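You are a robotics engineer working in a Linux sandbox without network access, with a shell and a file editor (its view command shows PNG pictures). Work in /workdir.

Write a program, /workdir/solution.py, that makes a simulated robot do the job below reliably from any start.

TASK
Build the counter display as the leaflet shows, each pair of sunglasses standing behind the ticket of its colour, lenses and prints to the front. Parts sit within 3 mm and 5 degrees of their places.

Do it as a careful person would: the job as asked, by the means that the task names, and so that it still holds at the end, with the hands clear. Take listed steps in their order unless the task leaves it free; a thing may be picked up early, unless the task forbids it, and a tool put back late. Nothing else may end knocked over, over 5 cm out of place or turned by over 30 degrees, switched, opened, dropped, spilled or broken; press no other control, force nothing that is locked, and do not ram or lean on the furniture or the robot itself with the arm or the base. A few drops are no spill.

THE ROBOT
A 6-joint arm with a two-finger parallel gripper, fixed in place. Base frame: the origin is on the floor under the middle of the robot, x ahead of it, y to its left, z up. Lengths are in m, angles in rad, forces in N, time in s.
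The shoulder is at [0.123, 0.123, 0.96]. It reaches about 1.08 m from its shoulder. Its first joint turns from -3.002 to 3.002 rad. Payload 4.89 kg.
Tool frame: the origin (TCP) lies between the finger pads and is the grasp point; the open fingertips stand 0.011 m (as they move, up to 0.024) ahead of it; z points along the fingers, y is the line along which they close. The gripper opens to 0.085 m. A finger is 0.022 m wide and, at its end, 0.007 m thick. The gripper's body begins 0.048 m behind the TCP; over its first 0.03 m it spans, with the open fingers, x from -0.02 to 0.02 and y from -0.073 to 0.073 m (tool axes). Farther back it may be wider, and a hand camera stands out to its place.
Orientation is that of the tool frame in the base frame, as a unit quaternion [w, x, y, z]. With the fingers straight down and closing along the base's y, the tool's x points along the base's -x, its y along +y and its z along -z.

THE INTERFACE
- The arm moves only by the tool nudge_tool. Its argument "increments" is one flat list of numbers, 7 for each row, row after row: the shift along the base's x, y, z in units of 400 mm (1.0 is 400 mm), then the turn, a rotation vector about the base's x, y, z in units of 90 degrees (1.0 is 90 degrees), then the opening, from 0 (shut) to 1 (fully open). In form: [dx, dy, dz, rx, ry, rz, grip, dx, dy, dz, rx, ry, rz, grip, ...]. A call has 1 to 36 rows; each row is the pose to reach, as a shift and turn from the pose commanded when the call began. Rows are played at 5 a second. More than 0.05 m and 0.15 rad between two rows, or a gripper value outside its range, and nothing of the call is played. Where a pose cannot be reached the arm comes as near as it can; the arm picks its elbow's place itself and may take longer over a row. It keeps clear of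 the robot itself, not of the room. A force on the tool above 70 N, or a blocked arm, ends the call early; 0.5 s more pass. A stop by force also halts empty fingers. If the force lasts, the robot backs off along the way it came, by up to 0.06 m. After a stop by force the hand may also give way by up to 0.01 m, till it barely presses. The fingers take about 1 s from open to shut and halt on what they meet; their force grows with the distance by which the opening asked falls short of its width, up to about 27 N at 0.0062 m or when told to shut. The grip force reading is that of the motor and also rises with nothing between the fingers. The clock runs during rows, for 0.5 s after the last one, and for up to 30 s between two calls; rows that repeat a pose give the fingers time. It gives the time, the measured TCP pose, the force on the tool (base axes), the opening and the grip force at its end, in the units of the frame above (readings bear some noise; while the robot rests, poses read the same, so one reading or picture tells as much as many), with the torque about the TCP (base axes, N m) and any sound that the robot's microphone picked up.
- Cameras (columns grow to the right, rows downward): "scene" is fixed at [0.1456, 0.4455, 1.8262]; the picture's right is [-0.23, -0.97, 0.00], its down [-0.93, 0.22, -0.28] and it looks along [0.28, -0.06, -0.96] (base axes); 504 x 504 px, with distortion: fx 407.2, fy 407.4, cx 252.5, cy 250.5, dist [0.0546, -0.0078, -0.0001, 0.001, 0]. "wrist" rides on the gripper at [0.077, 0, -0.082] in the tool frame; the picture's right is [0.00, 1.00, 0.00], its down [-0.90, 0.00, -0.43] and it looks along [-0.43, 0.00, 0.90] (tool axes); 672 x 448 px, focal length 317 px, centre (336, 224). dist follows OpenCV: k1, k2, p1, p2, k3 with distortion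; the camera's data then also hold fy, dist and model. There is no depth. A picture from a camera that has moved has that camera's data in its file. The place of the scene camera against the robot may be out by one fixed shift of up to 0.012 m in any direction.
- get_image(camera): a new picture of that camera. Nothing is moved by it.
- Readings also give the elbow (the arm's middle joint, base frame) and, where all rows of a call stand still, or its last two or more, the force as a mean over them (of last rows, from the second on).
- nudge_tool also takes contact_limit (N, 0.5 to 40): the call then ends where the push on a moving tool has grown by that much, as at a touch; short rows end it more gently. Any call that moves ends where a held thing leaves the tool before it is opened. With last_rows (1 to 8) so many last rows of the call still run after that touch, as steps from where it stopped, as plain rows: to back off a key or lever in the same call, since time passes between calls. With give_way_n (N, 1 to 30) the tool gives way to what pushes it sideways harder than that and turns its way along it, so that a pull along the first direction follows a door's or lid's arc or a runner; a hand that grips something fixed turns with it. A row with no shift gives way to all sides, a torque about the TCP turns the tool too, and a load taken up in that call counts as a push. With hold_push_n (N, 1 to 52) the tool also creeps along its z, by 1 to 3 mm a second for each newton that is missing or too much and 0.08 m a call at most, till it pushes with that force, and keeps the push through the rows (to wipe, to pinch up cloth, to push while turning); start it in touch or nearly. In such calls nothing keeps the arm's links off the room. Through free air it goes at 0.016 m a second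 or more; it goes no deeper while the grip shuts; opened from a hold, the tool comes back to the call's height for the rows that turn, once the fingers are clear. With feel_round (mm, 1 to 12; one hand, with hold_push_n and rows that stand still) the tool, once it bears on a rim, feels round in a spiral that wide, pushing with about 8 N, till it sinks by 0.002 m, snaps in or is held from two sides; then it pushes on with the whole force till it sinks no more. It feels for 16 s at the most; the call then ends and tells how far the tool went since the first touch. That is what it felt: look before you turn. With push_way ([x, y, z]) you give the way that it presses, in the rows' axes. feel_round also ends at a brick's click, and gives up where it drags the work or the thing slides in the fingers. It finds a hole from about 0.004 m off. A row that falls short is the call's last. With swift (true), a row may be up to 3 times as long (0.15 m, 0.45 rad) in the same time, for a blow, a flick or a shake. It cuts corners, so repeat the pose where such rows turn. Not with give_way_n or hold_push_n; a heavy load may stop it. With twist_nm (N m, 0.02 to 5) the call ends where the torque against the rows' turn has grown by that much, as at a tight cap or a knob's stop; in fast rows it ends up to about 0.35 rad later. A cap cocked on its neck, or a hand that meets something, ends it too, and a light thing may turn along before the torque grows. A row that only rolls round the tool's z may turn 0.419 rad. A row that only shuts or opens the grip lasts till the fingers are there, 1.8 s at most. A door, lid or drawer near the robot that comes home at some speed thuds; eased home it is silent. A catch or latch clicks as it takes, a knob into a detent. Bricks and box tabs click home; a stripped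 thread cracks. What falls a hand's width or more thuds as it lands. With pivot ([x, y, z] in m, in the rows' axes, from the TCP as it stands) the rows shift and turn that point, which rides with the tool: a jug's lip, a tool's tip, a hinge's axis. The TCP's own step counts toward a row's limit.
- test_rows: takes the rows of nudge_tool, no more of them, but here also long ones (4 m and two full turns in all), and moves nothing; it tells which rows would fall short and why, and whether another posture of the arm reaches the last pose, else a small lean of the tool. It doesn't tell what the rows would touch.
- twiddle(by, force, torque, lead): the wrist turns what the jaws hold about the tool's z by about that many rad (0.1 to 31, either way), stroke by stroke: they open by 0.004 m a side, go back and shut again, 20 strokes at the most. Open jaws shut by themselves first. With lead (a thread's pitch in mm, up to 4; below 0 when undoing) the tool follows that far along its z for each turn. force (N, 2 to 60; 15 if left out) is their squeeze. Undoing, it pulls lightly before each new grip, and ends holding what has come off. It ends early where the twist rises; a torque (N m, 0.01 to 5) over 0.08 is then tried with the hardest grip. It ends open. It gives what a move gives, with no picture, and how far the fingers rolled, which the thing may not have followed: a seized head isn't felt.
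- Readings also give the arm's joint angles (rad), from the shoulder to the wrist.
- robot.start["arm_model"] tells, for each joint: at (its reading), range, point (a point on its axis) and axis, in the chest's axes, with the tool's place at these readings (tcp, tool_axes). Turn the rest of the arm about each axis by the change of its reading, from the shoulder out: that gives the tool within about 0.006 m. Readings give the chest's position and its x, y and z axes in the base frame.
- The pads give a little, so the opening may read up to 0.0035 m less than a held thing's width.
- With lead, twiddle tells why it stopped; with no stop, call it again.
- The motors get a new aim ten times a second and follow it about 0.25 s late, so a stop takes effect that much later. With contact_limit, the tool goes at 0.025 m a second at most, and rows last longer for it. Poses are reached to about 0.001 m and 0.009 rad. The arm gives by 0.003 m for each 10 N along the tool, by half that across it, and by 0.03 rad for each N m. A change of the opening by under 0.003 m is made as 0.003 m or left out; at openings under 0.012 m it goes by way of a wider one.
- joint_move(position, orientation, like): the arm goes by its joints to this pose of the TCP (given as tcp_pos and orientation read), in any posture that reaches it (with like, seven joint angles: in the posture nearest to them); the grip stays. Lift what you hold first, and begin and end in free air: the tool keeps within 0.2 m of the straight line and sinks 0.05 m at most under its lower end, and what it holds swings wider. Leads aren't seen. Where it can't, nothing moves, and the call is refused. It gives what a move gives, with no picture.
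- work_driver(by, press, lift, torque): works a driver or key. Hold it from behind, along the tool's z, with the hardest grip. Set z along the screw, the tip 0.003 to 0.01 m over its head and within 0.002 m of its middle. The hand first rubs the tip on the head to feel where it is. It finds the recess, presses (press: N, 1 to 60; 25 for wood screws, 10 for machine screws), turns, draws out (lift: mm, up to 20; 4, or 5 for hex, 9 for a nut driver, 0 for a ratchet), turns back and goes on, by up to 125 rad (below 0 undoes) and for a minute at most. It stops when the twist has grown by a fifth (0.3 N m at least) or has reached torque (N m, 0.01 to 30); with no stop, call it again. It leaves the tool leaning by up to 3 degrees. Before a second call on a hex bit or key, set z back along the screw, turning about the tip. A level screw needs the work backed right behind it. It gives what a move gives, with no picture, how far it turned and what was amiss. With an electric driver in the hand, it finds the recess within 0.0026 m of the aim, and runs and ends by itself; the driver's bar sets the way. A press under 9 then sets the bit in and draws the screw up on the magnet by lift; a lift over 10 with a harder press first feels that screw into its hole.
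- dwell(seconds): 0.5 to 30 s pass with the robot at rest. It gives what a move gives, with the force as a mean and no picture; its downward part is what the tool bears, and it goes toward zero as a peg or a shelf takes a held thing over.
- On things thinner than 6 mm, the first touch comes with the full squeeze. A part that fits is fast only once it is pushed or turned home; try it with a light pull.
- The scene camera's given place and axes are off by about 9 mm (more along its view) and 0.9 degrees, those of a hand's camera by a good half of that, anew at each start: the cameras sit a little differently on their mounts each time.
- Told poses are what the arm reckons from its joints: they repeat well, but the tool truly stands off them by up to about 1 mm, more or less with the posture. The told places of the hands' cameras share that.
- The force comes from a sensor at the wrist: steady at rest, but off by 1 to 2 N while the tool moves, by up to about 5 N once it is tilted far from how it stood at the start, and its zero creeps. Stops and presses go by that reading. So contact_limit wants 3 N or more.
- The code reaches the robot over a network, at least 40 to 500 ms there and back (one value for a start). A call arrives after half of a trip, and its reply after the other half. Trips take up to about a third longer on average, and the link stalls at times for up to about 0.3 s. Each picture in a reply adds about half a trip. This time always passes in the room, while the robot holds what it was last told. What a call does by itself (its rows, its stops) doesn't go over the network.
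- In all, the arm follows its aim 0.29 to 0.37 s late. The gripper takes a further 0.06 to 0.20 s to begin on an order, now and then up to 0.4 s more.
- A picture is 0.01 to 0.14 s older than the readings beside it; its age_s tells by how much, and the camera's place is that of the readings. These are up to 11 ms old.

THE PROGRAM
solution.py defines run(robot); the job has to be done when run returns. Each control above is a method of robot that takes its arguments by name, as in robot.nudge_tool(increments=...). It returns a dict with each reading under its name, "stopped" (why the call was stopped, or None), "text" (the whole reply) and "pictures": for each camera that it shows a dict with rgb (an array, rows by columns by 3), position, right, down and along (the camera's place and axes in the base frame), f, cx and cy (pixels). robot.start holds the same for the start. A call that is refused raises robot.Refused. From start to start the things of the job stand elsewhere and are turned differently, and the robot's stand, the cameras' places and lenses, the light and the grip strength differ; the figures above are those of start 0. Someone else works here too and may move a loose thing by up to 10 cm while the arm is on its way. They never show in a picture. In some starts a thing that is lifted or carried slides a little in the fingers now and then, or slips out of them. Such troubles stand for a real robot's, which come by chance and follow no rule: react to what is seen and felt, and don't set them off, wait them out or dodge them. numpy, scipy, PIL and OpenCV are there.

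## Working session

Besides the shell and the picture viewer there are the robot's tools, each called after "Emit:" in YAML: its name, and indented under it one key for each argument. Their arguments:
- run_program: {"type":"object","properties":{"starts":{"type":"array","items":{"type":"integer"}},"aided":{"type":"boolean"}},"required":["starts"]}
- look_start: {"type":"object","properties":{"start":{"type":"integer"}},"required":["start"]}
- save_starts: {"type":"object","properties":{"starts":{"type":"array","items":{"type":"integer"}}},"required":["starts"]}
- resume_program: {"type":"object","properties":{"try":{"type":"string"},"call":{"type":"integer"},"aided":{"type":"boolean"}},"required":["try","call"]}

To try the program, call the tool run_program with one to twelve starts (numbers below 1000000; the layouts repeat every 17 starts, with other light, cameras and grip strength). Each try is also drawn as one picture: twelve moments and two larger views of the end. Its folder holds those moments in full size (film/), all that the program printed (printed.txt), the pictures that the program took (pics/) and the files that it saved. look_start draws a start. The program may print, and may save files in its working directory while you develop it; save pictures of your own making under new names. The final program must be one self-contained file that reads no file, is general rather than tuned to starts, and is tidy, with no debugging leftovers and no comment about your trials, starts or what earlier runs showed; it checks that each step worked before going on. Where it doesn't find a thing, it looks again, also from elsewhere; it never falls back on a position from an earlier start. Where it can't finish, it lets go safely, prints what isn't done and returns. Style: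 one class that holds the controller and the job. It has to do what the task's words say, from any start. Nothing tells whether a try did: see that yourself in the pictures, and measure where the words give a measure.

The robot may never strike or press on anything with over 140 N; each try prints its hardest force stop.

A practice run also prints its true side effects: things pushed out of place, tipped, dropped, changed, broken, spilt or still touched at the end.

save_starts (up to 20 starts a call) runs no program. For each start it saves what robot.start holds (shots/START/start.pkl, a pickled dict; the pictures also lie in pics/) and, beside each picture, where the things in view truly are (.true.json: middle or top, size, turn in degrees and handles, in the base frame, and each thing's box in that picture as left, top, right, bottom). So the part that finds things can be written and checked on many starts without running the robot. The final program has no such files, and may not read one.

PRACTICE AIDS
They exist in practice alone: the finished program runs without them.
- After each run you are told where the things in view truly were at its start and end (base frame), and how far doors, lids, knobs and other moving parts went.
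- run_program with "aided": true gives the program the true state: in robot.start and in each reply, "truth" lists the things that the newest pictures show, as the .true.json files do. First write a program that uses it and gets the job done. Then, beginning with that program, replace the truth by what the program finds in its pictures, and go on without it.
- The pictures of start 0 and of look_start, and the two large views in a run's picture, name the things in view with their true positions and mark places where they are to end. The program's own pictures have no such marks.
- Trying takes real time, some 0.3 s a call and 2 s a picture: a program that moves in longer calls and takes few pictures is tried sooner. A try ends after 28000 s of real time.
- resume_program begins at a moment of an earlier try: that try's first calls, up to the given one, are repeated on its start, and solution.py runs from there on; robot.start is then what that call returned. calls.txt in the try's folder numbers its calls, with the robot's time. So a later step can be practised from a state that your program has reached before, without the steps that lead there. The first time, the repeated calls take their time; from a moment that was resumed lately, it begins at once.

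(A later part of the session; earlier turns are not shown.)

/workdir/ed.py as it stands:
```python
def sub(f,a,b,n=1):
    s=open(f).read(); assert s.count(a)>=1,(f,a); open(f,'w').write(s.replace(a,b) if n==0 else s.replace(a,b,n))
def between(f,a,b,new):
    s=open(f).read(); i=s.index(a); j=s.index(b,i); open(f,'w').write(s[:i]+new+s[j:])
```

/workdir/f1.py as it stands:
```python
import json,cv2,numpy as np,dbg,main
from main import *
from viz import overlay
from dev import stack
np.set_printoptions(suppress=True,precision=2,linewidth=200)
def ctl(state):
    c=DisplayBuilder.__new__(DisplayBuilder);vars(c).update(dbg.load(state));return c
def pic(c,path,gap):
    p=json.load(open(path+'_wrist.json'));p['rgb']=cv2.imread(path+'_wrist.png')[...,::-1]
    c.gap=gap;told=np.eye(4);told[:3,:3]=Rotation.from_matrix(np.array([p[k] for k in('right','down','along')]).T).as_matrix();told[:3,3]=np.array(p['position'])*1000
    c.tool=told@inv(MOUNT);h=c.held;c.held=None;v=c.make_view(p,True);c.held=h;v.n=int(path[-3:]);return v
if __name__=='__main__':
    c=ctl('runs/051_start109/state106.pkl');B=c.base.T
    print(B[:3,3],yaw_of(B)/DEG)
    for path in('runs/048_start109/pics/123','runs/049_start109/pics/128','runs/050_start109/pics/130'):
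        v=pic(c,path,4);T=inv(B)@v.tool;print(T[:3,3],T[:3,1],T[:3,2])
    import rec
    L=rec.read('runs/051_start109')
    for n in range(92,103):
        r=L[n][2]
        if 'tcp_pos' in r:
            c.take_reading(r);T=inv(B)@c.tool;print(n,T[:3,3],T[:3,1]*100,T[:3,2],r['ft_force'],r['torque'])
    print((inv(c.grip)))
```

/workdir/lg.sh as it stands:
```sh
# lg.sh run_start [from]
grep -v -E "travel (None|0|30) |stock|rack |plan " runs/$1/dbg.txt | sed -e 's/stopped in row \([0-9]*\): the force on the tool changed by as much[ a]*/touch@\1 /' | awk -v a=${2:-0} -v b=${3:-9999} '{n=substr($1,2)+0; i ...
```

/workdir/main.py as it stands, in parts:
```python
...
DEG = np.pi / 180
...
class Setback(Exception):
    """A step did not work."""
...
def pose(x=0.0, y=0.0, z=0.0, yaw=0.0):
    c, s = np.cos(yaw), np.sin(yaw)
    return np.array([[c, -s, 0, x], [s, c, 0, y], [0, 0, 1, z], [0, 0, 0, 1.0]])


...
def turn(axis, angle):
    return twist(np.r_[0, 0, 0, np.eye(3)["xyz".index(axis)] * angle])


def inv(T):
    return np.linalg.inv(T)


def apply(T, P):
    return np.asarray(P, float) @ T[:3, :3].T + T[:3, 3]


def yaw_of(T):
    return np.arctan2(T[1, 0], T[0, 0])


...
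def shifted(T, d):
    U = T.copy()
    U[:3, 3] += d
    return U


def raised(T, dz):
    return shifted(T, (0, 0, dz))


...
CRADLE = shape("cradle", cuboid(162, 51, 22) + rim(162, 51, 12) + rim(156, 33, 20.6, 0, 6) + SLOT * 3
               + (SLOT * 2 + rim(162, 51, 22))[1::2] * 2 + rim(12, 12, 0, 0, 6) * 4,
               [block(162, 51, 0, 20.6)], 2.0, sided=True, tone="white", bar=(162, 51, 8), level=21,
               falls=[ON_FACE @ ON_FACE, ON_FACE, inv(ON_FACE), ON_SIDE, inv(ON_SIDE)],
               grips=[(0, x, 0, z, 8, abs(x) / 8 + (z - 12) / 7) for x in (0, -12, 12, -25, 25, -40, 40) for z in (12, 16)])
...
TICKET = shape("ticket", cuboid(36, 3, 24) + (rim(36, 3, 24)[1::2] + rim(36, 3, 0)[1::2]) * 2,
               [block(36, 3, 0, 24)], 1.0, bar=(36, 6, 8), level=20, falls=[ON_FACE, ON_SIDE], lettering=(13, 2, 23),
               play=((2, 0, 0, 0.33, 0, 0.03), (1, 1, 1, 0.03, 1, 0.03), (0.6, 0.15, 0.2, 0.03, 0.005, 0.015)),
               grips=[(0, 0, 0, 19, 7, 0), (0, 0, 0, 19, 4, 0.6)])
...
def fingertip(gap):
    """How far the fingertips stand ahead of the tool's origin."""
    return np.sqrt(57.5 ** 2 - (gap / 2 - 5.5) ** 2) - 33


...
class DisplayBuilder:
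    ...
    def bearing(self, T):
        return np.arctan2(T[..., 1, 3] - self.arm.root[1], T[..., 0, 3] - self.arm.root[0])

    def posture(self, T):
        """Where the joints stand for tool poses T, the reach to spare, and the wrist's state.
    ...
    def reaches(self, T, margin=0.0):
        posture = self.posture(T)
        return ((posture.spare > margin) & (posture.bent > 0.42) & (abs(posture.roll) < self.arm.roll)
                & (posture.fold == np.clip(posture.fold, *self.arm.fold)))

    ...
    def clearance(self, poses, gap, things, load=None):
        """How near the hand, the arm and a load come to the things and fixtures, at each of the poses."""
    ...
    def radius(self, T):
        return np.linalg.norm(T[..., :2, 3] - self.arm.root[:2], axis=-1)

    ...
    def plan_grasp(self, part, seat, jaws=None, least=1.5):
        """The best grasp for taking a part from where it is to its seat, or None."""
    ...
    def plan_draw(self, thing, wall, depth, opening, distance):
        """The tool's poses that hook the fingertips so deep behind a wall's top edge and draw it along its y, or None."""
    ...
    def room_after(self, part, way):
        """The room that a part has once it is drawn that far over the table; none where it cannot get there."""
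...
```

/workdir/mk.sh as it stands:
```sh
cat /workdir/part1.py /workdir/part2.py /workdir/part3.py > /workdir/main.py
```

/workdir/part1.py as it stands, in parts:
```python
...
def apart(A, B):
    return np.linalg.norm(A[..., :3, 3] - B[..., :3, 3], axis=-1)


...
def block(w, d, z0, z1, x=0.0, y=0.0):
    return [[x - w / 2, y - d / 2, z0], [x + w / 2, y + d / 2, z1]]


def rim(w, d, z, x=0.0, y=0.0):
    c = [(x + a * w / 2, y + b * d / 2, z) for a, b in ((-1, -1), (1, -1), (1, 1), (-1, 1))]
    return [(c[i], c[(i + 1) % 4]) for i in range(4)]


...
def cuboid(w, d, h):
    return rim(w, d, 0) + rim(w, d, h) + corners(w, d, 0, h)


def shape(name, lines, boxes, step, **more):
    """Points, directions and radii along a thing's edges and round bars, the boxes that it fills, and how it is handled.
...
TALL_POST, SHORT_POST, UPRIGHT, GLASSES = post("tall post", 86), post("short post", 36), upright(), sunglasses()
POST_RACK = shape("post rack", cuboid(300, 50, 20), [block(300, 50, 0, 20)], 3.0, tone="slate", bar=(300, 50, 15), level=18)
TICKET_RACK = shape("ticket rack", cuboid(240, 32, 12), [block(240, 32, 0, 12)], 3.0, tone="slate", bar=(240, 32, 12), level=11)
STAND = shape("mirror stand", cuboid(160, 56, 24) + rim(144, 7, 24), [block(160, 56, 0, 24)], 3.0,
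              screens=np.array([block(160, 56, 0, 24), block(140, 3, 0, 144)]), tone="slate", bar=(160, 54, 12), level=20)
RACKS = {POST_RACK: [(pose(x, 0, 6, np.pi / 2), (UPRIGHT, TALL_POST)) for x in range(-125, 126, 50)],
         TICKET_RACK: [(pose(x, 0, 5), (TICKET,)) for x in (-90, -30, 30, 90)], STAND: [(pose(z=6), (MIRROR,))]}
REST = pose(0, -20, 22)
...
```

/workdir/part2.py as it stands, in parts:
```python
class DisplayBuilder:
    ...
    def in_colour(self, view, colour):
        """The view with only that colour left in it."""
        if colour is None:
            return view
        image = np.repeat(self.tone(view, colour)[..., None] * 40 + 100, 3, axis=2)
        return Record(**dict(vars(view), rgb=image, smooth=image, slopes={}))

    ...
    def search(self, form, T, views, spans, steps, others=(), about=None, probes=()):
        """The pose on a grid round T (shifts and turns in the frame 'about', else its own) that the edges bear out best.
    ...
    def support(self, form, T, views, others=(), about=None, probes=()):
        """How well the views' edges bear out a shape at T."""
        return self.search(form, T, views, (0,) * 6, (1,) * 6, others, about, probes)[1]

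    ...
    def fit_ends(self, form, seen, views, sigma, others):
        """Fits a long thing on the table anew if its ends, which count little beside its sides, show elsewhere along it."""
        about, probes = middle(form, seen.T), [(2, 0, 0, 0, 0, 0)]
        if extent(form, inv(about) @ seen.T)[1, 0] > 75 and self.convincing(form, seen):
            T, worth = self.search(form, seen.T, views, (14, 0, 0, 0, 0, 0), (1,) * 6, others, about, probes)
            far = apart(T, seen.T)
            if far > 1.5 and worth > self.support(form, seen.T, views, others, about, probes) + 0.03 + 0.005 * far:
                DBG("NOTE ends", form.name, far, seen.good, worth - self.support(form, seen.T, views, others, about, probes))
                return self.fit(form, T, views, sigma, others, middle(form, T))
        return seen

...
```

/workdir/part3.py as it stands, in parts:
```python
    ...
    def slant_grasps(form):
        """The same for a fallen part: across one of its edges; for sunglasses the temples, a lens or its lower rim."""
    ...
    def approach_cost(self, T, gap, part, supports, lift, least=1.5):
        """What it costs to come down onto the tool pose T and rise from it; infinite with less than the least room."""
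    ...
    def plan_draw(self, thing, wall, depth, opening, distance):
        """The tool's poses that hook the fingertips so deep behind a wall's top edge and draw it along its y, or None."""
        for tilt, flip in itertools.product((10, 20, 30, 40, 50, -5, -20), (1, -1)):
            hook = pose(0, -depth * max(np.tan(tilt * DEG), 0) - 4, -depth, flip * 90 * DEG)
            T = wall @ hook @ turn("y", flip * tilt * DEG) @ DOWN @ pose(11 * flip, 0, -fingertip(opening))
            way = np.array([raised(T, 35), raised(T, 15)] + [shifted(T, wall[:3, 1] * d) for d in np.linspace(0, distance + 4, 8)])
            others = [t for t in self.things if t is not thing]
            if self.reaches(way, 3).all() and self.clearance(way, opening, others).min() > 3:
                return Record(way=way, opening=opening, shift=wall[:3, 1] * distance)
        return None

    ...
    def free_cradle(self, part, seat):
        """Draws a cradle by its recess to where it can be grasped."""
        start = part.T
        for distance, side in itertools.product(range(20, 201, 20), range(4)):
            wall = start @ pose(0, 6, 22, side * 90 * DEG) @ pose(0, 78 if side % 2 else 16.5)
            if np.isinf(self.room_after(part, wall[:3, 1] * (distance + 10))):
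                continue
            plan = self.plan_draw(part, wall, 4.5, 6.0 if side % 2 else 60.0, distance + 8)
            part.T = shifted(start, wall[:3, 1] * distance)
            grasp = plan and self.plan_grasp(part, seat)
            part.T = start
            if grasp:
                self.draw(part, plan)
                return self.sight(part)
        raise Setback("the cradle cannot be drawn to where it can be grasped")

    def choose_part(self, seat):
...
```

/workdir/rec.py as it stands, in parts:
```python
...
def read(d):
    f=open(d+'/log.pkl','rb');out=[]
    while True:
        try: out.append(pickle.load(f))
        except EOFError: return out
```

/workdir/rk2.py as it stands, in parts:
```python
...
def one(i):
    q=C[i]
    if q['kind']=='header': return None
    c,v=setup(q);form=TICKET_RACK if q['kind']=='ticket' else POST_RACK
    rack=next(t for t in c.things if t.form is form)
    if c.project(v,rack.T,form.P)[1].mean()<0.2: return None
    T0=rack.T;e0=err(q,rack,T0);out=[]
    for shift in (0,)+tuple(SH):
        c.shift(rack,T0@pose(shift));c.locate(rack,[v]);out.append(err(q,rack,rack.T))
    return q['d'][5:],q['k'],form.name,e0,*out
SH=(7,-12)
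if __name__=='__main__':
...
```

View /workdir/v/a.png

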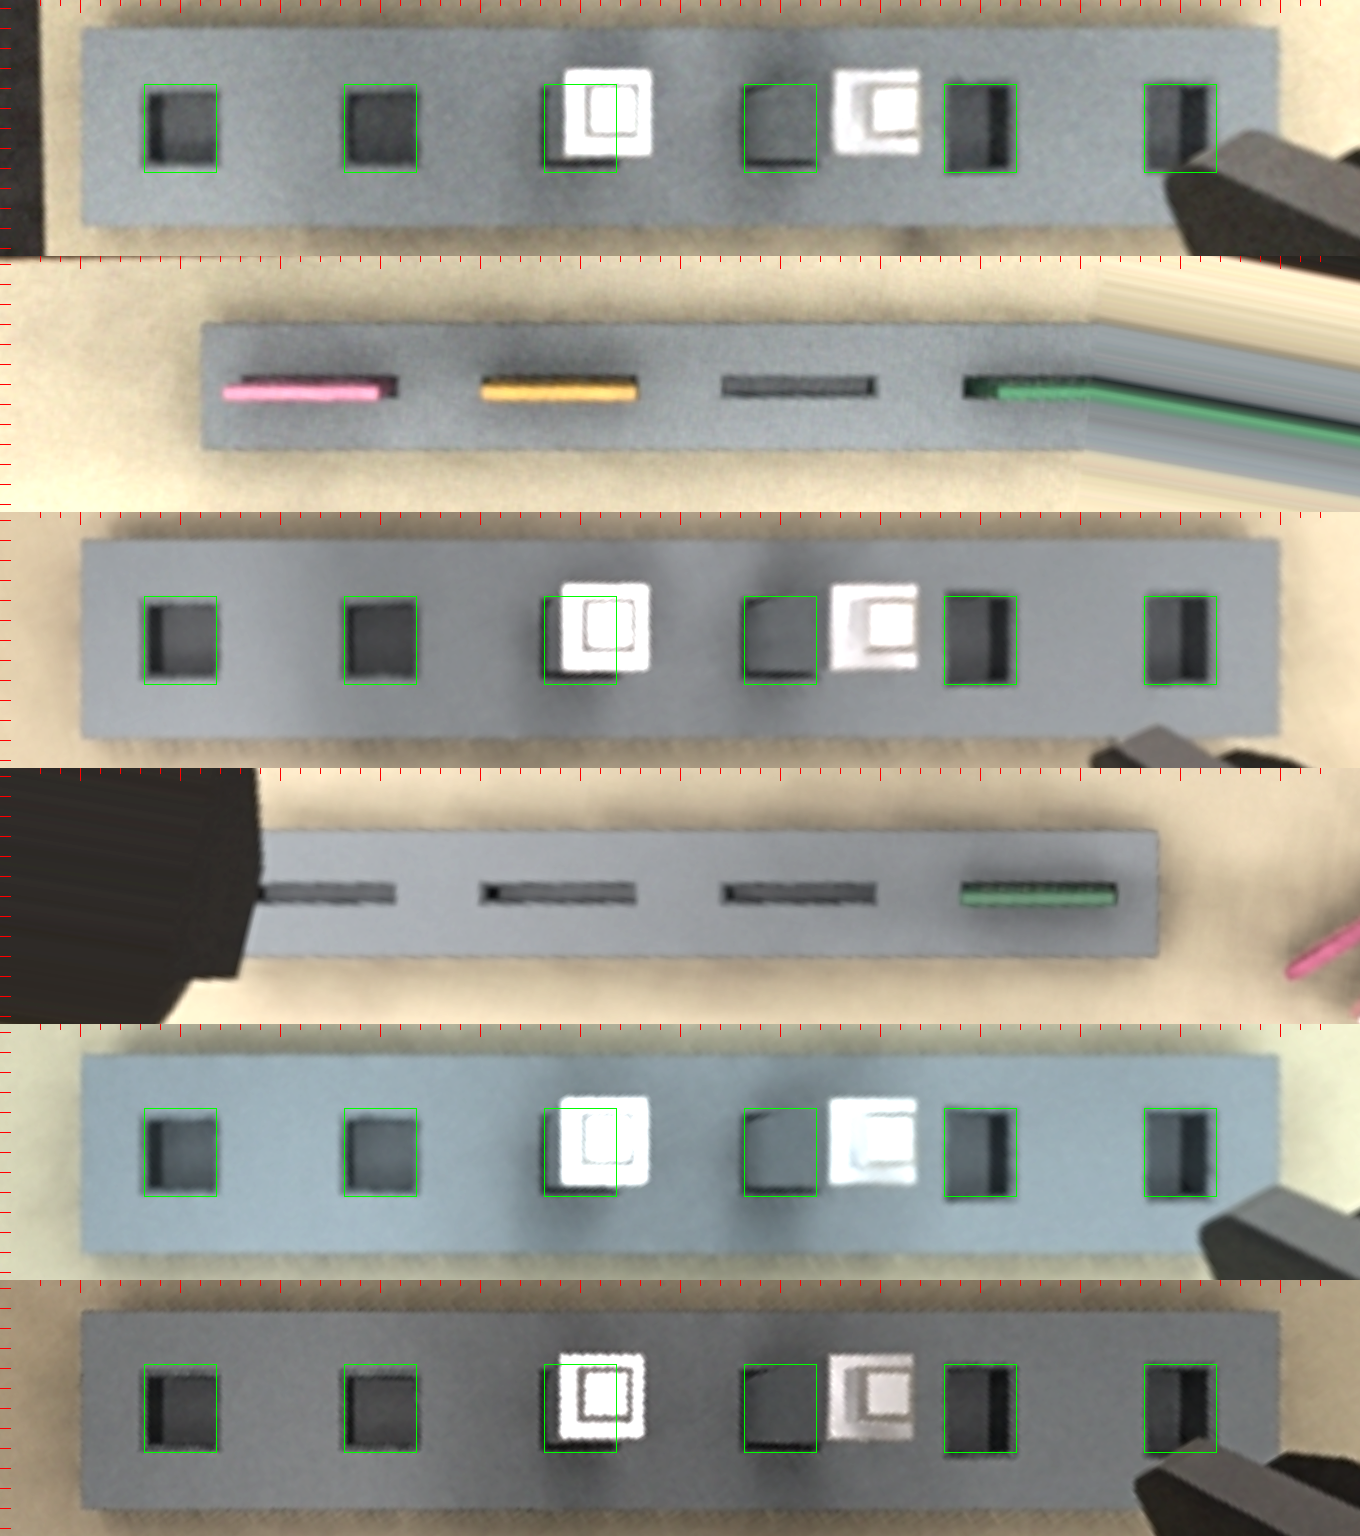

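```bash
cd /workdir && python3 - <<'E'
from ed import sub
sub('part1.py','''POST_RACK = shape("post rack", cuboid(300, 50, 20), [block(300, 50, 0, 20)], 3.0, tone="slate", bar=(300, 50, 15), level=18)
TICKET_RACK = shape("ticket rack", cuboid(240, 32, 12), [block(240, 32, 0, 12)], 3.0, tone="slate", bar=(240, 32, 12), level=11)
''','''POST_HOLES, TICKET_SLOTS = range(-125, 126, 50), range(-90, 91, 60)
POST_RACK = shape("post rack", cuboid(300, 50, 20) + [e for x in POST_HOLES for e in rim(18, 17, 20, x)[1::2]],
                  [block(300, 50, 0, 20)], 3.0, tone="slate", bar=(300, 50, 15), level=18)
TICKET_RACK = shape("ticket rack", cuboid(240, 32, 12) + [e for x in TICKET_SLOTS for e in rim(38.6, 5.6, 12, x)[1::2] * 2],
                    [block(240, 32, 0, 12)], 3.0, tone="slate", bar=(240, 32, 12), level=11)
''')
sub('part1.py','for x in range(-125, 126, 50)],\n','for x in POST_HOLES],\n')
sub('part1.py','for x in (-90, -30, 30, 90)], STAND','for x in TICKET_SLOTS], STAND')
E
sh mk.sh; python3 rk2.py | grep -v "062_start156', 3"
python3 - <<'E'
from ed import sub
sub('part2.py','''            T, worth = self.search(form, seen.T, views, (14, 0, 0, 0, 0, 0), (1,) * 6, others, about, probes)
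            far = apart(T, seen.T)
            if far > 1.5 and worth > self.support(form, seen.T, views, others, about, probes) + 0.03 + 0.005 * far:
''','''            both = views + [self.in_colour(view, form.tone) for view in views]
            T, worth = self.search(form, seen.T, both, (14, 0, 0, 0, 0, 0), (1,) * 6, others, about, probes)
            far = apart(T, seen.T)
            if far > 1.5 and worth > self.support(form, seen.T, both, others, about, probes) + 0.03 + 0.005 * far:
''')
E
sh mk.sh; python3 rk2.py | grep -v "062_start156', 3"
```

```text
post rack 176 rms [4.23 4.27 4.24 9.48] >2.5: [18 15 15 60]
ticket rack 167 rms [0.95 0.51 0.58 2.93] >2.5: [3 0 0 3]
('062_start156', 271, 'post rack') [  0.57 -14.23 -14.24 -14.24]
post rack 176 rms [4.23 4.27 4.23 9.56] >2.5: [18 15 15 61]
ticket rack 167 rms [0.95 0.51 0.57 2.93] >2.5: [3 0 0 3]
('062_start156', 271, 'post rack') [  0.57 -14.23 -14.24 -14.24]
```

```bash
cd /workdir && cp p2_v17.py part2.py && python3 - <<'E'
from ed import sub
sub('part2.py','(14, 0, 0, 0, 0, 0), (1,) * 6, others','(20, 0, 0, 0, 0, 0), (1,) * 6, others')
s=open('rk2.py').read()
s=s.replace("if q['kind']=='header': return None","if q['kind']=='header' or '156' in q['d'] and q['n']>260: return None").replace("SH=(7,-12)","SH=(7,-12,25)")
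open('rk2.py','w').write(s)
E
sh mk.sh; python3 rk2.py
```

```text
post rack 161 rms [1.02 0.66 0.83 0.72 8.35] >2.5: [ 4  0  0  0 33]
ticket rack 165 rms [ 0.96  0.51  0.58  1.78 12.44] >2.5: [ 3  0  0  1 55]
```

```bash
cd /workdir && sh lg.sh 062_start157 364 500 | grep -v -E "align|base 0|lettering|travel" | cut -c1-200 | head -50;  sh lg.sh 062_start164 241 345 | grep -v -E "align|base 0|lettering|travel|held|carrier" | cut -c1-200 | head -50
```

```text
#364 placed cradle 1394 (0.87 0.67 [0.25 0.45 0.19] [0.00 0.03 0.53]) (0.87 0.67 [0.25 0.45 0.19] [0.00 0.03 0.53])
#364 ===== ticket blue [-85.0 -81.5 57.0]
#368 grasp 6.92 [0.00 0.00 39.4] 0.00 25.0
#370 pregrasp 1.00 110 [-0.00 -0.00 0.00] [-0.00 -0.00 -0.00]
#373 gripped 2.70 3.00 [-0.40 -0.70 0.90] [0.45 -0.06 -0.15]
#374 anchor 0.97 58 [0.86 -0.03 0.00] -0.02
#375   move stopped in row 8: the held thing left the tool; the commande [0.31 0.24 0.40] gap 0.00 F [-0.70 -0.50 -0.10] ()
#375 SETBACK the ticket left the fingers
#375 ===== ticket blue [-85.0 -81.5 57.0]
#382 NOTE recover (0.85 0.56 666 None [-25.3 -27.9 -10.5] [-0.00 1.00 0.00]) (0.86 0.52 618 None [-25.0 -28.3 -10.8] [0.00 1.00 0.00])
#384 NOTE stand up 62.8 [-1.00 0.00 0.00] [-262.6 -230.7] [[0.56 0.83 0.00] [-4.71 -24.8 12.0]]
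#384 grasp 52.3 [-4.71 -24.8 12.0] 90.0 33.0
#386 pregrasp 0.86 176 [1.38 0.23 0.11] [-0.00 0.01 -0.00]
#388   move touch@3 [-0.03 0.55 11.5] gap 33.2 F [-2.50 1.10 3.70] ()
#389 SETBACK the fingers did not get hold of the ticket
#389 ===== ticket blue [-85.0 -81.5 57.0]
#396 NOTE recover (0.84 0.58 624 None [-1.07 0.84 0.48] [0.00 1.00 -0.00]) (0.83 0.58 624 None [-1.05 0.81 0.45] [0.00 -1.00 0.00]) (0.84 0.53 636 None [-0.97 0.89 0.90] 
#398 NOTE stand up 62.7 [-1.00 0.00 0.00] [-244.6 -218.7] [[0.56 0.83 0.00] [-4.71 -24.8 12.0]]
#398 grasp 51.8 [-4.71 -24.8 12.0] 90.0 33.0
#400 pregrasp 0.94 234 [0.48 0.14 0.31] [0.00 -1.29 0.00]
#402   move touch@3 [0.12 -0.00 11.2] gap 32.8 F [-3.00 0.50 3.10] ()
#403 SETBACK the fingers did not get hold of the ticket
#403 ===== ticket blue [-85.0 -81.5 57.0]
#410 NOTE recover (0.83 0.58 624 None [-0.12 -0.17 0.11] [0.00 -1.00 0.00]) (0.83 0.58 624 None [-0.12 -0.14 0.05] [0.00 1.00 0.00]) (0.82 0.53 639 None [0.13 -0.10 -0.16
#412 NOTE stand up 60.3 [-1.00 0.00 0.00] [-262.6 -230.7] [[0.56 0.83 0.00] [-6.11 -26.2 12.0]]
#412 grasp 50.9 [-6.11 -26.2 12.0] 90.0 33.0
#414 pregrasp 0.86 177 [1.19 0.34 -0.06] [-0.00 -0.38 -0.00]
#416   move touch@3 [-0.47 -0.64 9.66] gap 33.6 F [-2.50 -0.20 2.90] ()
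#417 SETBACK the fingers did not get hold of the ticket
#417 ===== ticket blue [-85.0 -81.5 57.0]
#424 NOTE recover (0.85 0.58 624 None [-0.89 0.99 0.40] [-0.00 -1.00 -0.00]) (0.84 0.58 624 None [-0.91 1.00 0.44] [-0.00 1.00 0.00]) (0.83 0.53 636 None [-0.75 1.07 0.58
#426 NOTE stand up 57.9 [-1.00 0.00 0.00] [-262.6 -230.7] [[0.56 0.83 0.00] [-13.5 -24.8 12.0]]
#426 grasp 51.0 [-13.5 -24.8 12.0] 90.0 33.0
#428 pregrasp 0.86 177 [0.94 0.46 -0.05] [0.00 0.19 0.00]
#430   move touch@3 [0.80 0.30 11.4] gap 33.6 F [-2.70 -0.10 4.20] ()
#431 SETBACK the fingers did not get hold of the ticket
#431 ===== ticket blue [-85.0 -81.5 57.0]
#438 NOTE recover (0.77 0.58 624 None [-0.65 0.56 0.34] [-0.00 -1.00 -0.00]) (0.76 0.58 624 None [-0.69 0.60 0.35] [-0.00 1.00 0.00]) (0.83 0.52 636 None [-0.69 0.65 0.76
#440 NOTE stand up 57.1 [-1.00 0.00 0.00] [-244.6 -218.7] [[0.56 0.83 0.00] [-13.5 -24.8 12.0]]
#440 grasp 49.9 [-13.5 -24.8 12.0] 90.0 33.0
#442 pregrasp 0.78 234 [-0.36 0.27 0.25] [-0.00 1.81 -0.00]
#444   move touch@3 [0.33 0.00 11.4] gap 33.2 F [-3.00 0.60 3.30] ()
#445 SETBACK the fingers did not get hold of the ticket
#445 ===== ticket blue [-85.0 -81.5 57.0]
#452 NOTE recover (0.83 0.58 624 None [-0.18 0.08 0.17] [-0.00 1.00 -0.00]) (0.83 0.58 624 None [-0.18 0.08 0.16] [0.00 -1.00 0.00]) (0.83 0.53 639 None [-0.19 0.11 0.27]
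#454 NOTE stand up 58.3 [-1.00 0.00 0.00] [-262.6 -230.7] [[0.56 0.83 0.00] [-13.5 -26.2 12.0]]
#454 grasp 51.5 [-13.5 -26.2 12.0] 90.0 33.0
#456 pregrasp 0.87 180 [1.50 0.29 0.00] [0.00 -1.01 -0.00]
#458   move touch@3 [0.19 0.58 9.78] gap 32.3 F [-2.60 -0.20 2.70] ()
#459 SETBACK the fingers did not get hold of the ticket
#241 placed short post 173 (0.87 0.69 [-0.23 0.22 0.01] [-0.01 -0.01 0.10]) (0.87 0.69 [-0.23 0.22 0.01] [-0.01 -0.01 0.10])
#241 NOTE costs [[6.97 11.1 8.00 32.1] [6.83 11.0 7.86 31.9] [14.6 13.4 13.8 46.6] [12.6 14.6 13.7 100.0]]
#241 ===== cradle None [-85.0 -62.0 42.0]
#243 grasp 32.5 [-28.6 0.00 24.4] 16.0 73.0
#245 pregrasp 0.11 738 [2.27 -3.10 -0.00] [-0.00 0.00 1.45]
#245 SETBACK the cradle is no longer where it was
#245 NOTE costs [[6.97 11.1 8.00 32.5] [6.83 11.0 7.86 32.4] [14.6 13.4 13.8 47.0] [12.6 14.6 13.7 100.0]]
#245 ===== cradle None [-85.0 -62.0 42.0]
#247 moved? cradle None 0.12 848 0.62 93.8
#247 SETBACK the cradle cannot be drawn to where it can be grasped
#247 NOTE costs [[6.97 11.1 8.00 150.0] [6.83 11.0 7.86 100.0] [14.6 13.4 13.8 100.0] [12.6 14.6 13.7 100.0]]
#247 ===== cradle None [-85.0 -62.0 42.0]
#249 grasp 6.98 [0.00 0.00 24.9] 0.00 73.0
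#251 pregrasp 0.92 668 [0.55 0.17 0.20] [-0.00 0.00 0.08]
#254 gripped 50.8 51.0 [0.00 0.00 0.50] [-0.42 0.09 0.29]
#255 anchor 0.90 522 [0.13 -0.03 0.01] -0.01
#257 NOTE inward 67.1 [0.00 57.9 15.0]
#268   move touch@19 [0.13 0.29 6.24] gap 50.8 F [-0.20 -0.20 0.80] ()
#268 insert (0 0) 0.24 [-0.20 -0.20 0.80] [0.05 -0.13 0.25]
#273 placed cradle 1314 (0.82 0.66 [0.24 0.38 0.46] [0.29 -0.03 0.26]) (0.82 0.66 [0.24 0.38 0.46] [0.29 -0.03 0.26])
#273 NOTE costs [[7.86 7.86 150.0] [13.4 13.8 100.0] [13.7 13.7 100.0]]
#273 ===== cradle None [85.0 -62.0 42.0]
#275 grasp 8.05 [0.00 0.00 24.9] 0.00 73.0
#277 pregrasp 0.98 668 [0.65 0.36 -0.10] [0.00 0.00 0.05]
#280 gripped 50.8 51.0 [-0.30 0.20 0.50] [0.31 -0.67 -0.18]
#281 anchor 0.98 525 [-0.28 -0.04 0.01] -0.02
#288 base 1.00 28 [-0.89 0.04 0.50] 0.10
#293   move touch@18 [-0.16 -0.00 6.48] gap 50.8 F [0.10 -0.20 1.50] ()
#293 insert (0 0) 0.48 [0.10 -0.20 1.50] [0.12 0.11 0.48]
#298 placed cradle 1294 (0.80 0.63 [0.18 0.65 0.17] [-0.18 0.03 0.16]) (0.80 0.63 [0.18 0.65 0.17] [-0.18 0.03 0.16])
#298 NOTE costs [[12.6 150.0] [12.6 100.0]]
#298 ===== cradle None [-85.0 10.0 92.0]
#300 grasp 12.6 [-41.8 0.00 28.8] 8.00 73.0
#302 pregrasp 0.85 738 [0.47 0.43 0.12] [-0.00 -0.00 -0.00]
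#305 gripped 50.8 51.0 [-0.40 0.20 0.60] [-0.28 0.26 -0.55]
#306 anchor 0.87 578 [0.24 -0.09 0.15] -0.21
#319   move touch@17 [0.65 -0.41 6.25] gap 50.8 F [0.60 0.10 1.40] ()
#319 insert (0 0) 0.25 [0.60 0.10 1.40] [-0.61 -0.36 0.47]
#324 placed cradle 998 (0.91 0.63 [1.09 0.98 0.11] [0.12 0.13 0.01]) (0.91 0.63 [1.09 0.98 0.11] [0.12 0.13 0.01])
#324 ===== cradle None [85.0 10.0 92.0]
#326 SETBACK the cradle cannot be drawn to where it can be grasped
#326 ===== cradle None [85.0 10.0 92.0]
#328 SETBACK the cradle cannot be drawn to where it can be grasped
#328 ===== cradle None [85.0 10.0 92.0]
#330 SETBACK the cradle cannot be drawn to where it can be grasped
#330 ===== cradle None [85.0 10.0 92.0]
#332 SETBACK the cradle cannot be drawn to where it can be grasped
#332 ===== cradle None [85.0 10.0 92.0]
#334 SETBACK the cradle cannot be drawn to where it can be grasped
#334 ===== cradle None [85.0 10.0 92.0]
```

```bash
cd /workdir && ls runs/062_start164/state* | tr '\n' ' ' | cut -c1-600; cat > c164.py <<'E'
from f1 import *
import time
c=ctl('runs/062_start164/state326.pkl');c.held=None
seat=[s for s in c.seats if s.form is CRADLE and not s.part][0]
part=[t for t in c.things if t.form is CRADLE and t.on is None][0]
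B=inv(c.bench.T)
print('low',c.bench.low,'high',c.bench.high)
for t in c.things:
    if not t.on: print(t.form.name,t.colour,(B@t.T)[:2,3],yaw_of(B@t.T)/DEG,c.radius(t.T))
print('root',apply(B,c.arm.root),'leaflet',(B@c.fixtures[2][0][0])[:3,3],(B@c.fixtures[2][0][0])[:3,:3])
start=part.T
for side in range(4):
    out=[]
    for distance in range(20,201,20):
        wall = start @ pose(0, 6, 22, side * 90 * DEG) @ pose(0, 78 if side % 2 else 16.5)
        room=c.room_after(part, wall[:3, 1] * (distance + 10))
        plan = c.plan_draw(part, wall, 4.5, 6.0 if side % 2 else 60.0, distance + 8)
        part.T = shifted(start, wall[:3, 1] * distance);g=c.plan_grasp(part,seat);part.T=start
        out.append((distance,round(room),bool(plan),g and round(g.cost)) if np.isfinite(room) else (distance,'x',bool(plan),g and round(g.cost)))
    print(side,B[:2,:2]@wall[:2,1],out)
print(c.plan_grasp(part,seat,least=-5))
E
python3 c164.py
```

```text
runs/062_start164/state.pkl runs/062_start164/state119.pkl runs/062_start164/state146.pkl runs/062_start164/state171.pkl runs/062_start164/state195.pkl runs/062_start164/state218.pkl runs/062_start164/state241.pkl runs/062_start164/state245.pkl runs/062_start164/state247.pkl runs/062_start164/state273.pkl runs/062_start164/state298.pkl runs/062_start164/state324.pkl runs/062_start164/state326.pkl runs/062_start164/state328.pkl runs/062_start164/state330.pkl runs/062_start164/state332.pkl runs/062_start164/state334.pkl runs/062_start164/state336.pkl runs/062_start164/state338.pkl runs/062_start
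low [-471.82 -289.71] high [550.07 154.88]
base None [0.19 0.54] -179.2090035066151 810.8955090629216
post rack None [ 454.35 -138.99] 87.94946764994168 765.9971385248838
ticket rack None [  -1.93 -244.59] 174.34299488216084 567.7100365802587
mirror stand None [-426.67  -85.96] 77.53745361364112 880.1368610791677
cradle None [-325.17  182.6 ] -19.939420935455743 1068.4149724244942
sunglasses pink [ 259.74 -223.31] 167.89810296941113 610.6937118307119
sunglasses yellow [301.65  11.13] 161.41992087464274 847.5291374354869
sunglasses blue [331.47 -65.14] -7.105605931194313 783.315789866915
sunglasses green [ 302.18 -127.03] 7.627386710530108 715.3312111948638
root [  78.69 -806.55  220.58] leaflet [-15.92 270.14 118.71] [[ 1.    0.02 -0.04]
 [-0.05  0.5  -0.86]
 [-0.    0.86  0.5 ]]
0 [0.34 0.94] [(20, 'x', False, None), (40, 'x', False, None), (60, 'x', False, None), (80, 'x', False, None), (100, 'x', False, None), (120, 'x', False, None), (140, 'x', False, None), (160, 'x', False, None), (180, 'x', False, None), (200, 'x', False, None)]
1 [-0.94  0.34] [(20, 'x', False, None), (40, 'x', False, None), (60, 'x', False, None), (80, 'x', False, None), (100, 'x', False, None), (120, 'x', False, None), (140, 'x', False, None), (160, 'x', False, None), (180, 'x', False, None), (200, 'x', False, None)]
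2 [-0.34 -0.94] [(20, 26, False, None), (40, 46, False, None), (60, 66, False, None), (80, 86, False, None), (100, 69, False, None), (120, 49, False, None), (140, 29, False, 16), (160, 9, False, 14), (180, 'x', False, 14), (200, 'x', False, 15)]
3 [ 0.94 -0.34] [(20, 'x', False, None), (40, 'x', False, None), (60, 'x', False, None), (80, 'x', False, None), (100, 'x', False, None), (120, 'x', False, None), (140, 'x', False, None), (160, 'x', False, None), (180, 'x', False, None), (200, 'x', False, None)]
None
```

View /workdir/runs/062_start164/film.png

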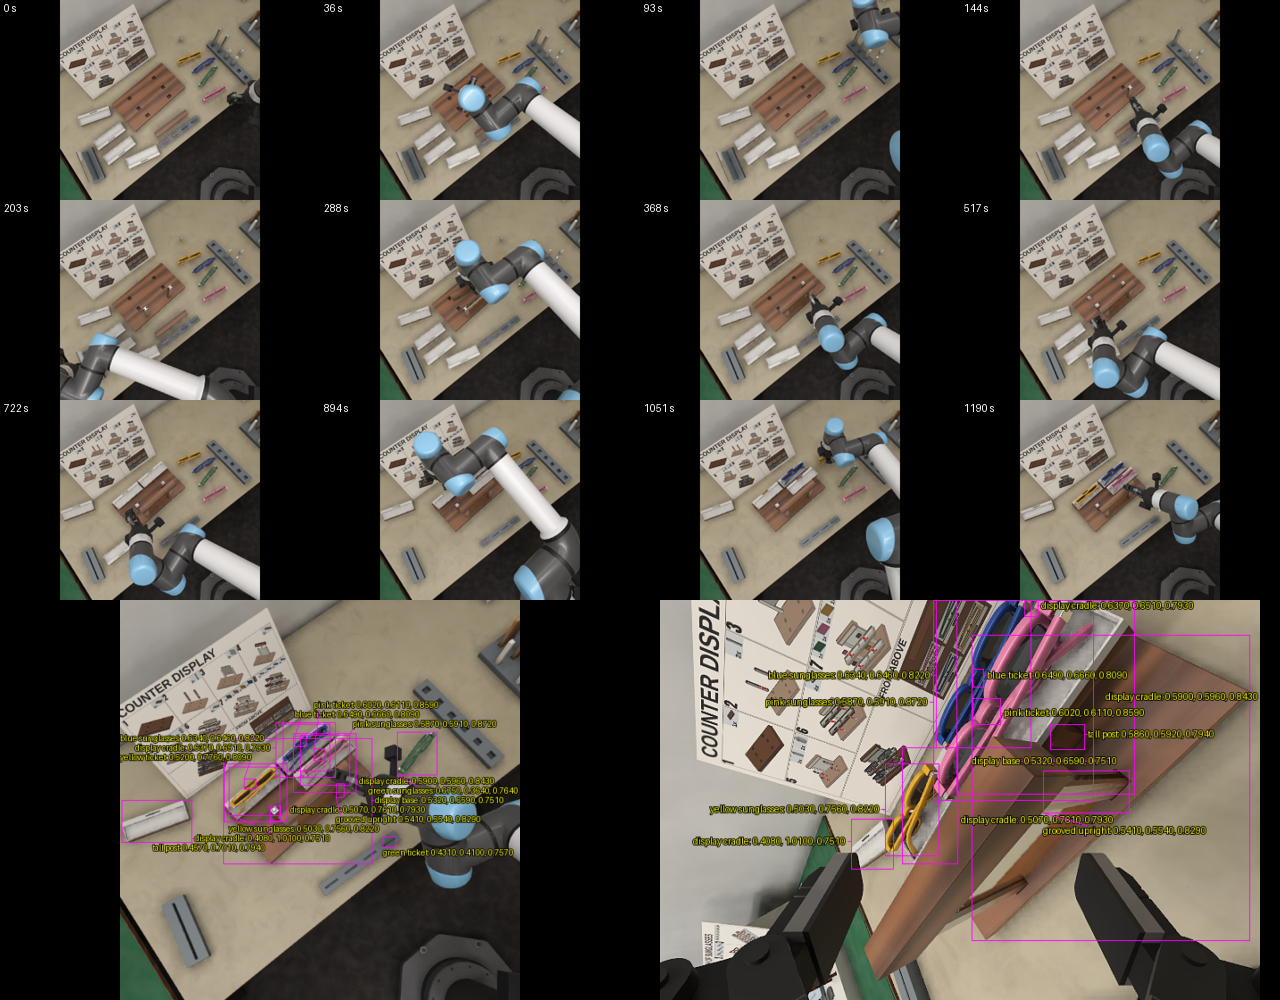

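```bash
cd /workdir && cat >> c164.py <<'E'
others=[t for t in c.things if t is not part]
depth,opening=4.5,60.
for side,off in ((2,0),(2,35),(2,-35)):
  wall = start @ pose(0, 6, 22, side * 90 * DEG) @ pose(off, 16.5)
  for tilt,flip in itertools.product((-20,-30,-40,-50,-60,-70,10,30,50),(1,-1)):
    hook = pose(0, -depth * max(np.tan(tilt * DEG), 0) - 4, -depth, flip * 90 * DEG)
    T = wall @ hook @ turn("y", flip * tilt * DEG) @ DOWN @ pose(11 * flip, 0, -fingertip(opening))
    way = np.array([raised(T, 35), raised(T, 15)] + [shifted(T, wall[:3, 1] * d) for d in np.linspace(0, 144, 8)])
    p=c.posture(way)
    if off==0 or tilt==50: print(off,tilt,flip,'spare',p.spare.min().round(),'bent',p.bent.min().round(2),'roll',abs(p.roll).max().round(2),'fold',p.fold.min().round(2),p.fold.max().round(2),c.reaches(way,3).all(),'room',c.clearance(way,opening,others).round(), B[:3,:3]@T[:3,2])
E
python3 c164.py | tail -22
```

```text
0 -20 1 spare -229.0 bent 0.98 roll 2.61 fold -0.4 -0.36 False room [11.  9.  3. 16. 16. 16. 16. 16. 16. 16.] [-0.12 -0.32 -0.94]
0 -20 -1 spare -229.0 bent 0.98 roll 0.61 fold -0.4 -0.36 False room [12.  9.  3. 16. 16. 16. 16. 16. 16. 16.] [-0.12 -0.32 -0.94]
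0 -30 1 spare -266.0 bent 0.96 roll 2.66 fold -0.55 -0.5 False room [-7. -7. -7. -1.  6. 12. 13. 13. 13. 13.] [-0.17 -0.47 -0.87]
0 -30 -1 spare -266.0 bent 0.96 roll 0.55 fold -0.55 -0.5 False room [-7. -7. -7. -1.  6. 12. 13. 13. 13. 13.] [-0.17 -0.47 -0.87]
0 -40 1 spare -302.0 bent 0.93 roll 2.72 fold -0.7 -0.65 False room [-18. -18. -18. -12.  -6.  -0.   6.   9.   9.   9.] [-0.22 -0.6  -0.77]
0 -40 -1 spare -302.0 bent 0.93 roll 0.48 fold -0.7 -0.65 False room [-18. -18. -18. -12.  -6.  -0.   6.   9.   9.   9.] [-0.22 -0.6  -0.77]
0 -50 1 spare -337.0 bent 0.91 roll 2.79 fold -0.86 -0.81 False room [-35. -52. -60. -44. -28. -12.  -4.  -4.  -6.  -6.] [-0.26 -0.72 -0.64]
0 -50 -1 spare -337.0 bent 0.91 roll 0.4 fold -0.86 -0.81 False room [-35. -52. -60. -44. -28. -12.  -4.  -3.  -6.  -6.] [-0.26 -0.72 -0.64]
0 -60 1 spare -371.0 bent 0.88 roll 2.87 fold -1.02 -0.97 False room [-43. -60. -55. -71. -73. -57. -41. -28. -28. -28.] [-0.3  -0.81 -0.5 ]
0 -60 -1 spare -371.0 bent 0.88 roll 0.31 fold -1.02 -0.97 False room [-43. -60. -55. -71. -73. -57. -41. -25.  -9.  -4.] [-0.3  -0.81 -0.5 ]
0 -70 1 spare -402.0 bent 0.87 roll 2.96 fold -1.18 -1.14 False room [-45. -45. -50. -50. -50. -59. -75. -69. -53. -50.] [-0.32 -0.88 -0.34]
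0 -70 -1 spare -402.0 bent 0.87 roll 0.21 fold -1.18 -1.14 False room [-45. -45. -46. -46. -44. -59. -75. -69. -53. -37.] [-0.32 -0.88 -0.34]
0 10 1 spare -122.0 bent 0.99 roll 2.52 fold 0.06 0.1 False room [28. 18.  7.  7. 11. 23. 24. 24. 24. 24.] [ 0.06  0.16 -0.98]
0 10 -1 spare -122.0 bent 0.99 roll 0.72 fold 0.06 0.1 False room [34. 18.  7.  7. 11. 23. 24. 24. 24. 24.] [ 0.06  0.16 -0.98]
0 30 1 spare -67.0 bent 0.94 roll 2.53 fold 0.4 0.69 False room [34. 34. 24. 24. 24. 24. 24. 24. 24. 24.] [ 0.17  0.47 -0.87]
0 30 -1 spare -67.0 bent 0.94 roll 0.72 fold 0.4 0.69 False room [34. 34. 24. 24. 24. 24. 24. 24. 24. 24.] [ 0.17  0.47 -0.87]
0 50 1 spare -42.0 bent 0.82 roll 2.62 fold 0.79 1.16 False room [43. 32. 23. 24. 24. 24. 24. 24. 24. 24.] [ 0.26  0.72 -0.64]
0 50 -1 spare -42.0 bent 0.82 roll 0.63 fold 0.79 1.16 False room [ 43.  28.  13.  13.  10.  -3. -16. -18. -18. -18.] [ 0.26  0.72 -0.64]
35 50 1 spare -68.0 bent 0.81 roll 2.59 fold 0.78 1.01 False room [59. 39. 24. 24. 24. 24. 24. 24. 24. 24.] [ 0.26  0.72 -0.64]
35 50 -1 spare -68.0 bent 0.81 roll 0.66 fold 0.78 1.01 False room [ 48.  28.  13.  13.  10.  -3. -16. -17. -17. -18.] [ 0.26  0.72 -0.64]
-35 50 1 spare -16.0 bent 0.83 roll 2.64 fold 0.81 1.27 False room [36. 29. 16. 24. 24. 24. 24. 24. 24. 24.] [ 0.26  0.72 -0.64]
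-35 50 -1 spare -16.0 bent 0.83 roll 0.6 fold 0.81 1.27 False room [ 36.  28.  13.  13.  10.  -3. -16. -18. -18. -18.] [ 0.26  0.72 -0.64]
```

```bash
cd /workdir && python3 - <<'E'
from ed import sub
sub('part3.py','''        """Draws a cradle by its recess to where it can be grasped."""
''','''        """Draws a cradle by its recess to where it can be grasped, or else by its near end toward the robot."""
''')
sub('part3.py','''        raise Setback("the cradle cannot be drawn to where it can be grasped")
''','''        end = min((part.T @ pose(x, 6, 22) for x in (-62, 62)), key=self.radius)
        for distance, swing in itertools.product((90, 60, 30), (0, -25, 25)):
            wall = pose(*end[:3, 3], self.bearing(end) + (90 + swing) * DEG) @ pose(0, 8)
            plan = np.isfinite(self.room_after(part, wall[:3, 1] * distance)) and self.plan_draw(part, wall, 4.5, 6.0, distance)
            if plan:
                self.draw(part, plan)
                break
        raise Setback("the cradle lies where it cannot be grasped")
''')
sub('part3.py','(10, 20, 30, 40, 50, -5, -20), (1, -1))','(10, 20, 30, 40, 50, 58, -5, -20), (1, -1))')
E
sh mk.sh; cat > c164b.py <<'E'
from f1 import *
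c=ctl('runs/062_start164/state326.pkl');c.held=None
seat=[s for s in c.seats if s.form is CRADLE and not s.part][0]
part=[t for t in c.things if t.form is CRADLE and t.on is None][0]
def draw(p,plan): print('draw',plan.shift,np.degrees(np.arccos(-plan.way[0,2,2])),c.posture(plan.way).spare)
c.draw=draw
for out in (0,10,20):
    T=part.T;part.T=shifted(T,pose(yaw=c.bearing(T))[:3,0]*out)
    try: c.free_cradle(part,seat)
    except Setback as s: print(out,s)
    part.T=T
E
python3 c164b.py
cat > c157.py <<'E'
from f1 import *
import time
c=ctl('runs/062_start157/state389.pkl');c.held=None
part=[t for t in c.things if t.form is TICKET and t.colour=='blue'][0];rack=[t for t in c.things if t.form is TICKET_RACK][0]
print(inv(rack.T)@part.T,inv(c.bench.edge)@part.T, apply(inv(rack.T),c.arm.root))
for cost,G,width in c.slant_grasps(TICKET):
    T=part.T@G
    if T[2,2]<-0.5 and abs(T[2,1])<0.6:
        k=[c.approach_cost(T,width+s,part,[],30,-6) for s in(18,9)]
        if np.isfinite(min(k)): print(round(cost,1),width,G[:3,2],G[:3,3],np.array(k))
E
python3 c157.py | head -60
```

```text
0 the cradle lies where it cannot be grasped
10 the cradle lies where it cannot be grasped
20 the cradle lies where it cannot be grasped
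[[  0.99  -0.     0.15  27.65]
 [ -0.15   0.     0.99 -49.02]
 [ -0.    -1.     0.     1.02]
 [  0.     0.     0.     1.  ]] [[ 1.    0.    0.04  2.36]
 [-0.04  0.    1.   40.33]
 [ 0.   -1.    0.    1.29]
 [ 0.    0.    0.    1.  ]] [ -79.46 -584.46  219.97]
2.2 24.0 [-0.74  0.67  0.  ] [ 31.93 -22.92  12.  ] [48.55 48.96]
2.9 24.0 [-0.74  0.67  0.  ] [ 31.93 -24.32  12.  ] [48.54 44.76]
1.0 24.0 [-0.74  0.67  0.  ] [ 26.93 -22.92  12.  ] [  inf 48.95]
1.8 24.0 [-0.74  0.67  0.  ] [ 26.93 -24.32  12.  ] [  inf 44.75]
0.0 24.0 [-0.74  0.67  0.  ] [ 17.93 -22.92  12.  ] [  inf 48.93]
0.8 24.0 [-0.74  0.67  0.  ] [ 17.93 -24.32  12.  ] [  inf 44.73]
1.2 24.0 [-0.74  0.67  0.  ] [  7.39 -22.92  12.  ] [  inf 46.74]
1.9 24.0 [-0.74  0.67  0.  ] [  8.79 -24.32  12.  ] [ inf 46.1]
2.2 24.0 [0. 1. 0.] [ 14.   -22.73  12.  ] [ inf 37.5]
2.9 24.0 [0. 1. 0.] [ 14.   -24.13  12.  ] [ inf 37.5]
1.0 24.0 [0. 1. 0.] [  9.   -22.73  12.  ] [  inf 39.78]
1.8 24.0 [0. 1. 0.] [  9.   -24.13  12.  ] [  inf 39.77]
0.0 24.0 [0. 1. 0.] [  0.   -22.73  12.  ] [  inf 43.88]
0.8 24.0 [0. 1. 0.] [  0.   -24.13  12.  ] [  inf 43.87]
1.2 24.0 [0. 1. 0.] [ -6.9  -22.73  12.  ] [  inf 47.02]
1.9 24.0 [0. 1. 0.] [ -5.5  -24.13  12.  ] [  inf 46.38]
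2.2 24.0 [-0.56  0.83  0.  ] [ 27.49 -24.76  12.  ] [  inf 36.43]
2.9 24.0 [-0.56  0.83  0.  ] [ 27.49 -26.16  12.  ] [  inf 36.43]
1.0 24.0 [-0.56  0.83  0.  ] [ 22.49 -24.76  12.  ] [  inf 38.71]
1.8 24.0 [-0.56  0.83  0.  ] [ 22.49 -26.16  12.  ] [  inf 38.71]
0.0 24.0 [-0.56  0.83  0.  ] [ 13.49 -24.76  12.  ] [  inf 42.81]
0.8 24.0 [-0.56  0.83  0.  ] [ 13.49 -26.16  12.  ] [  inf 42.81]
1.2 24.0 [-0.56  0.83  0.  ] [  4.71 -24.76  12.  ] [  inf 46.81]
1.9 24.0 [-0.56  0.83  0.  ] [  6.11 -26.16  12.  ] [  inf 46.17]
2.2 24.0 [-0.67  0.74  0.  ] [ 30.15 -23.89  12.  ] [48.98 37.03]
2.9 24.0 [-0.67  0.74  0.  ] [ 30.15 -25.29  12.  ] [48.98 35.96]
1.0 24.0 [-0.67  0.74  0.  ] [ 25.15 -23.89  12.  ] [  inf 38.24]
1.8 24.0 [-0.67  0.74  0.  ] [ 25.15 -25.29  12.  ] [  inf 38.24]
0.0 24.0 [-0.67  0.74  0.  ] [ 16.15 -23.89  12.  ] [  inf 42.34]
0.8 24.0 [-0.67  0.74  0.  ] [ 16.15 -25.29  12.  ] [  inf 42.34]
1.2 24.0 [-0.67  0.74  0.  ] [  6.42 -23.89  12.  ] [  inf 46.77]
1.9 24.0 [-0.67  0.74  0.  ] [  7.82 -25.29  12.  ] [  inf 46.13]
2.2 24.0 [0. 1. 0.] [ 14.   -22.73  12.  ] [ inf 37.5]
2.9 24.0 [0. 1. 0.] [ 14.   -24.13  12.  ] [ inf 37.5]
1.0 24.0 [0. 1. 0.] [  9.   -22.73  12.  ] [  inf 39.78]
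1.8 24.0 [0. 1. 0.] [  9.   -24.13  12.  ] [  inf 39.77]
0.0 24.0 [0. 1. 0.] [  0.   -22.73  12.  ] [  inf 43.88]
0.8 24.0 [0. 1. 0.] [  0.   -24.13  12.  ] [  inf 43.87]
1.2 24.0 [0. 1. 0.] [ -6.9  -22.73  12.  ] [  inf 47.02]
1.9 24.0 [0. 1. 0.] [ -5.5  -24.13  12.  ] [  inf 46.38]
1.0 24.0 [0. 1. 0.] [ -9.   -22.73  12.  ] [  inf 47.98]
1.8 24.0 [0. 1. 0.] [ -9.   -24.13  12.  ] [  inf 47.97]
0.0 24.0 [0. 1. 0.] [  0.   -22.73  12.  ] [  inf 43.88]
0.8 24.0 [0. 1. 0.] [  0.   -24.13  12.  ] [  inf 43.87]
1.2 24.0 [0. 1. 0.] [  6.9  -22.73  12.  ] [  inf 40.73]
1.9 24.0 [0. 1. 0.] [  5.5  -24.13  12.  ] [  inf 41.37]
1.2 24.0 [0.56 0.83 0.  ] [ -4.71 -24.76  12.  ] [ inf 48.8]
1.0 24.0 [0. 1. 0.] [ -9.   -22.73  12.  ] [  inf 47.98]
1.8 24.0 [0. 1. 0.] [ -9.   -24.13  12.  ] [  inf 47.97]
0.0 24.0 [0. 1. 0.] [  0.   -22.73  12.  ] [  inf 43.88]
0.8 24.0 [0. 1. 0.] [  0.   -24.13  12.  ] [  inf 43.87]
1.2 24.0 [0. 1. 0.] [  6.9  -22.73  12.  ] [  inf 40.73]
1.9 24.0 [0. 1. 0.] [  5.5  -24.13  12.  ] [  inf 41.37]Exception ignored on flushing sys.stdout:
BrokenPipeError: [Errno 32] Broken pipe
```

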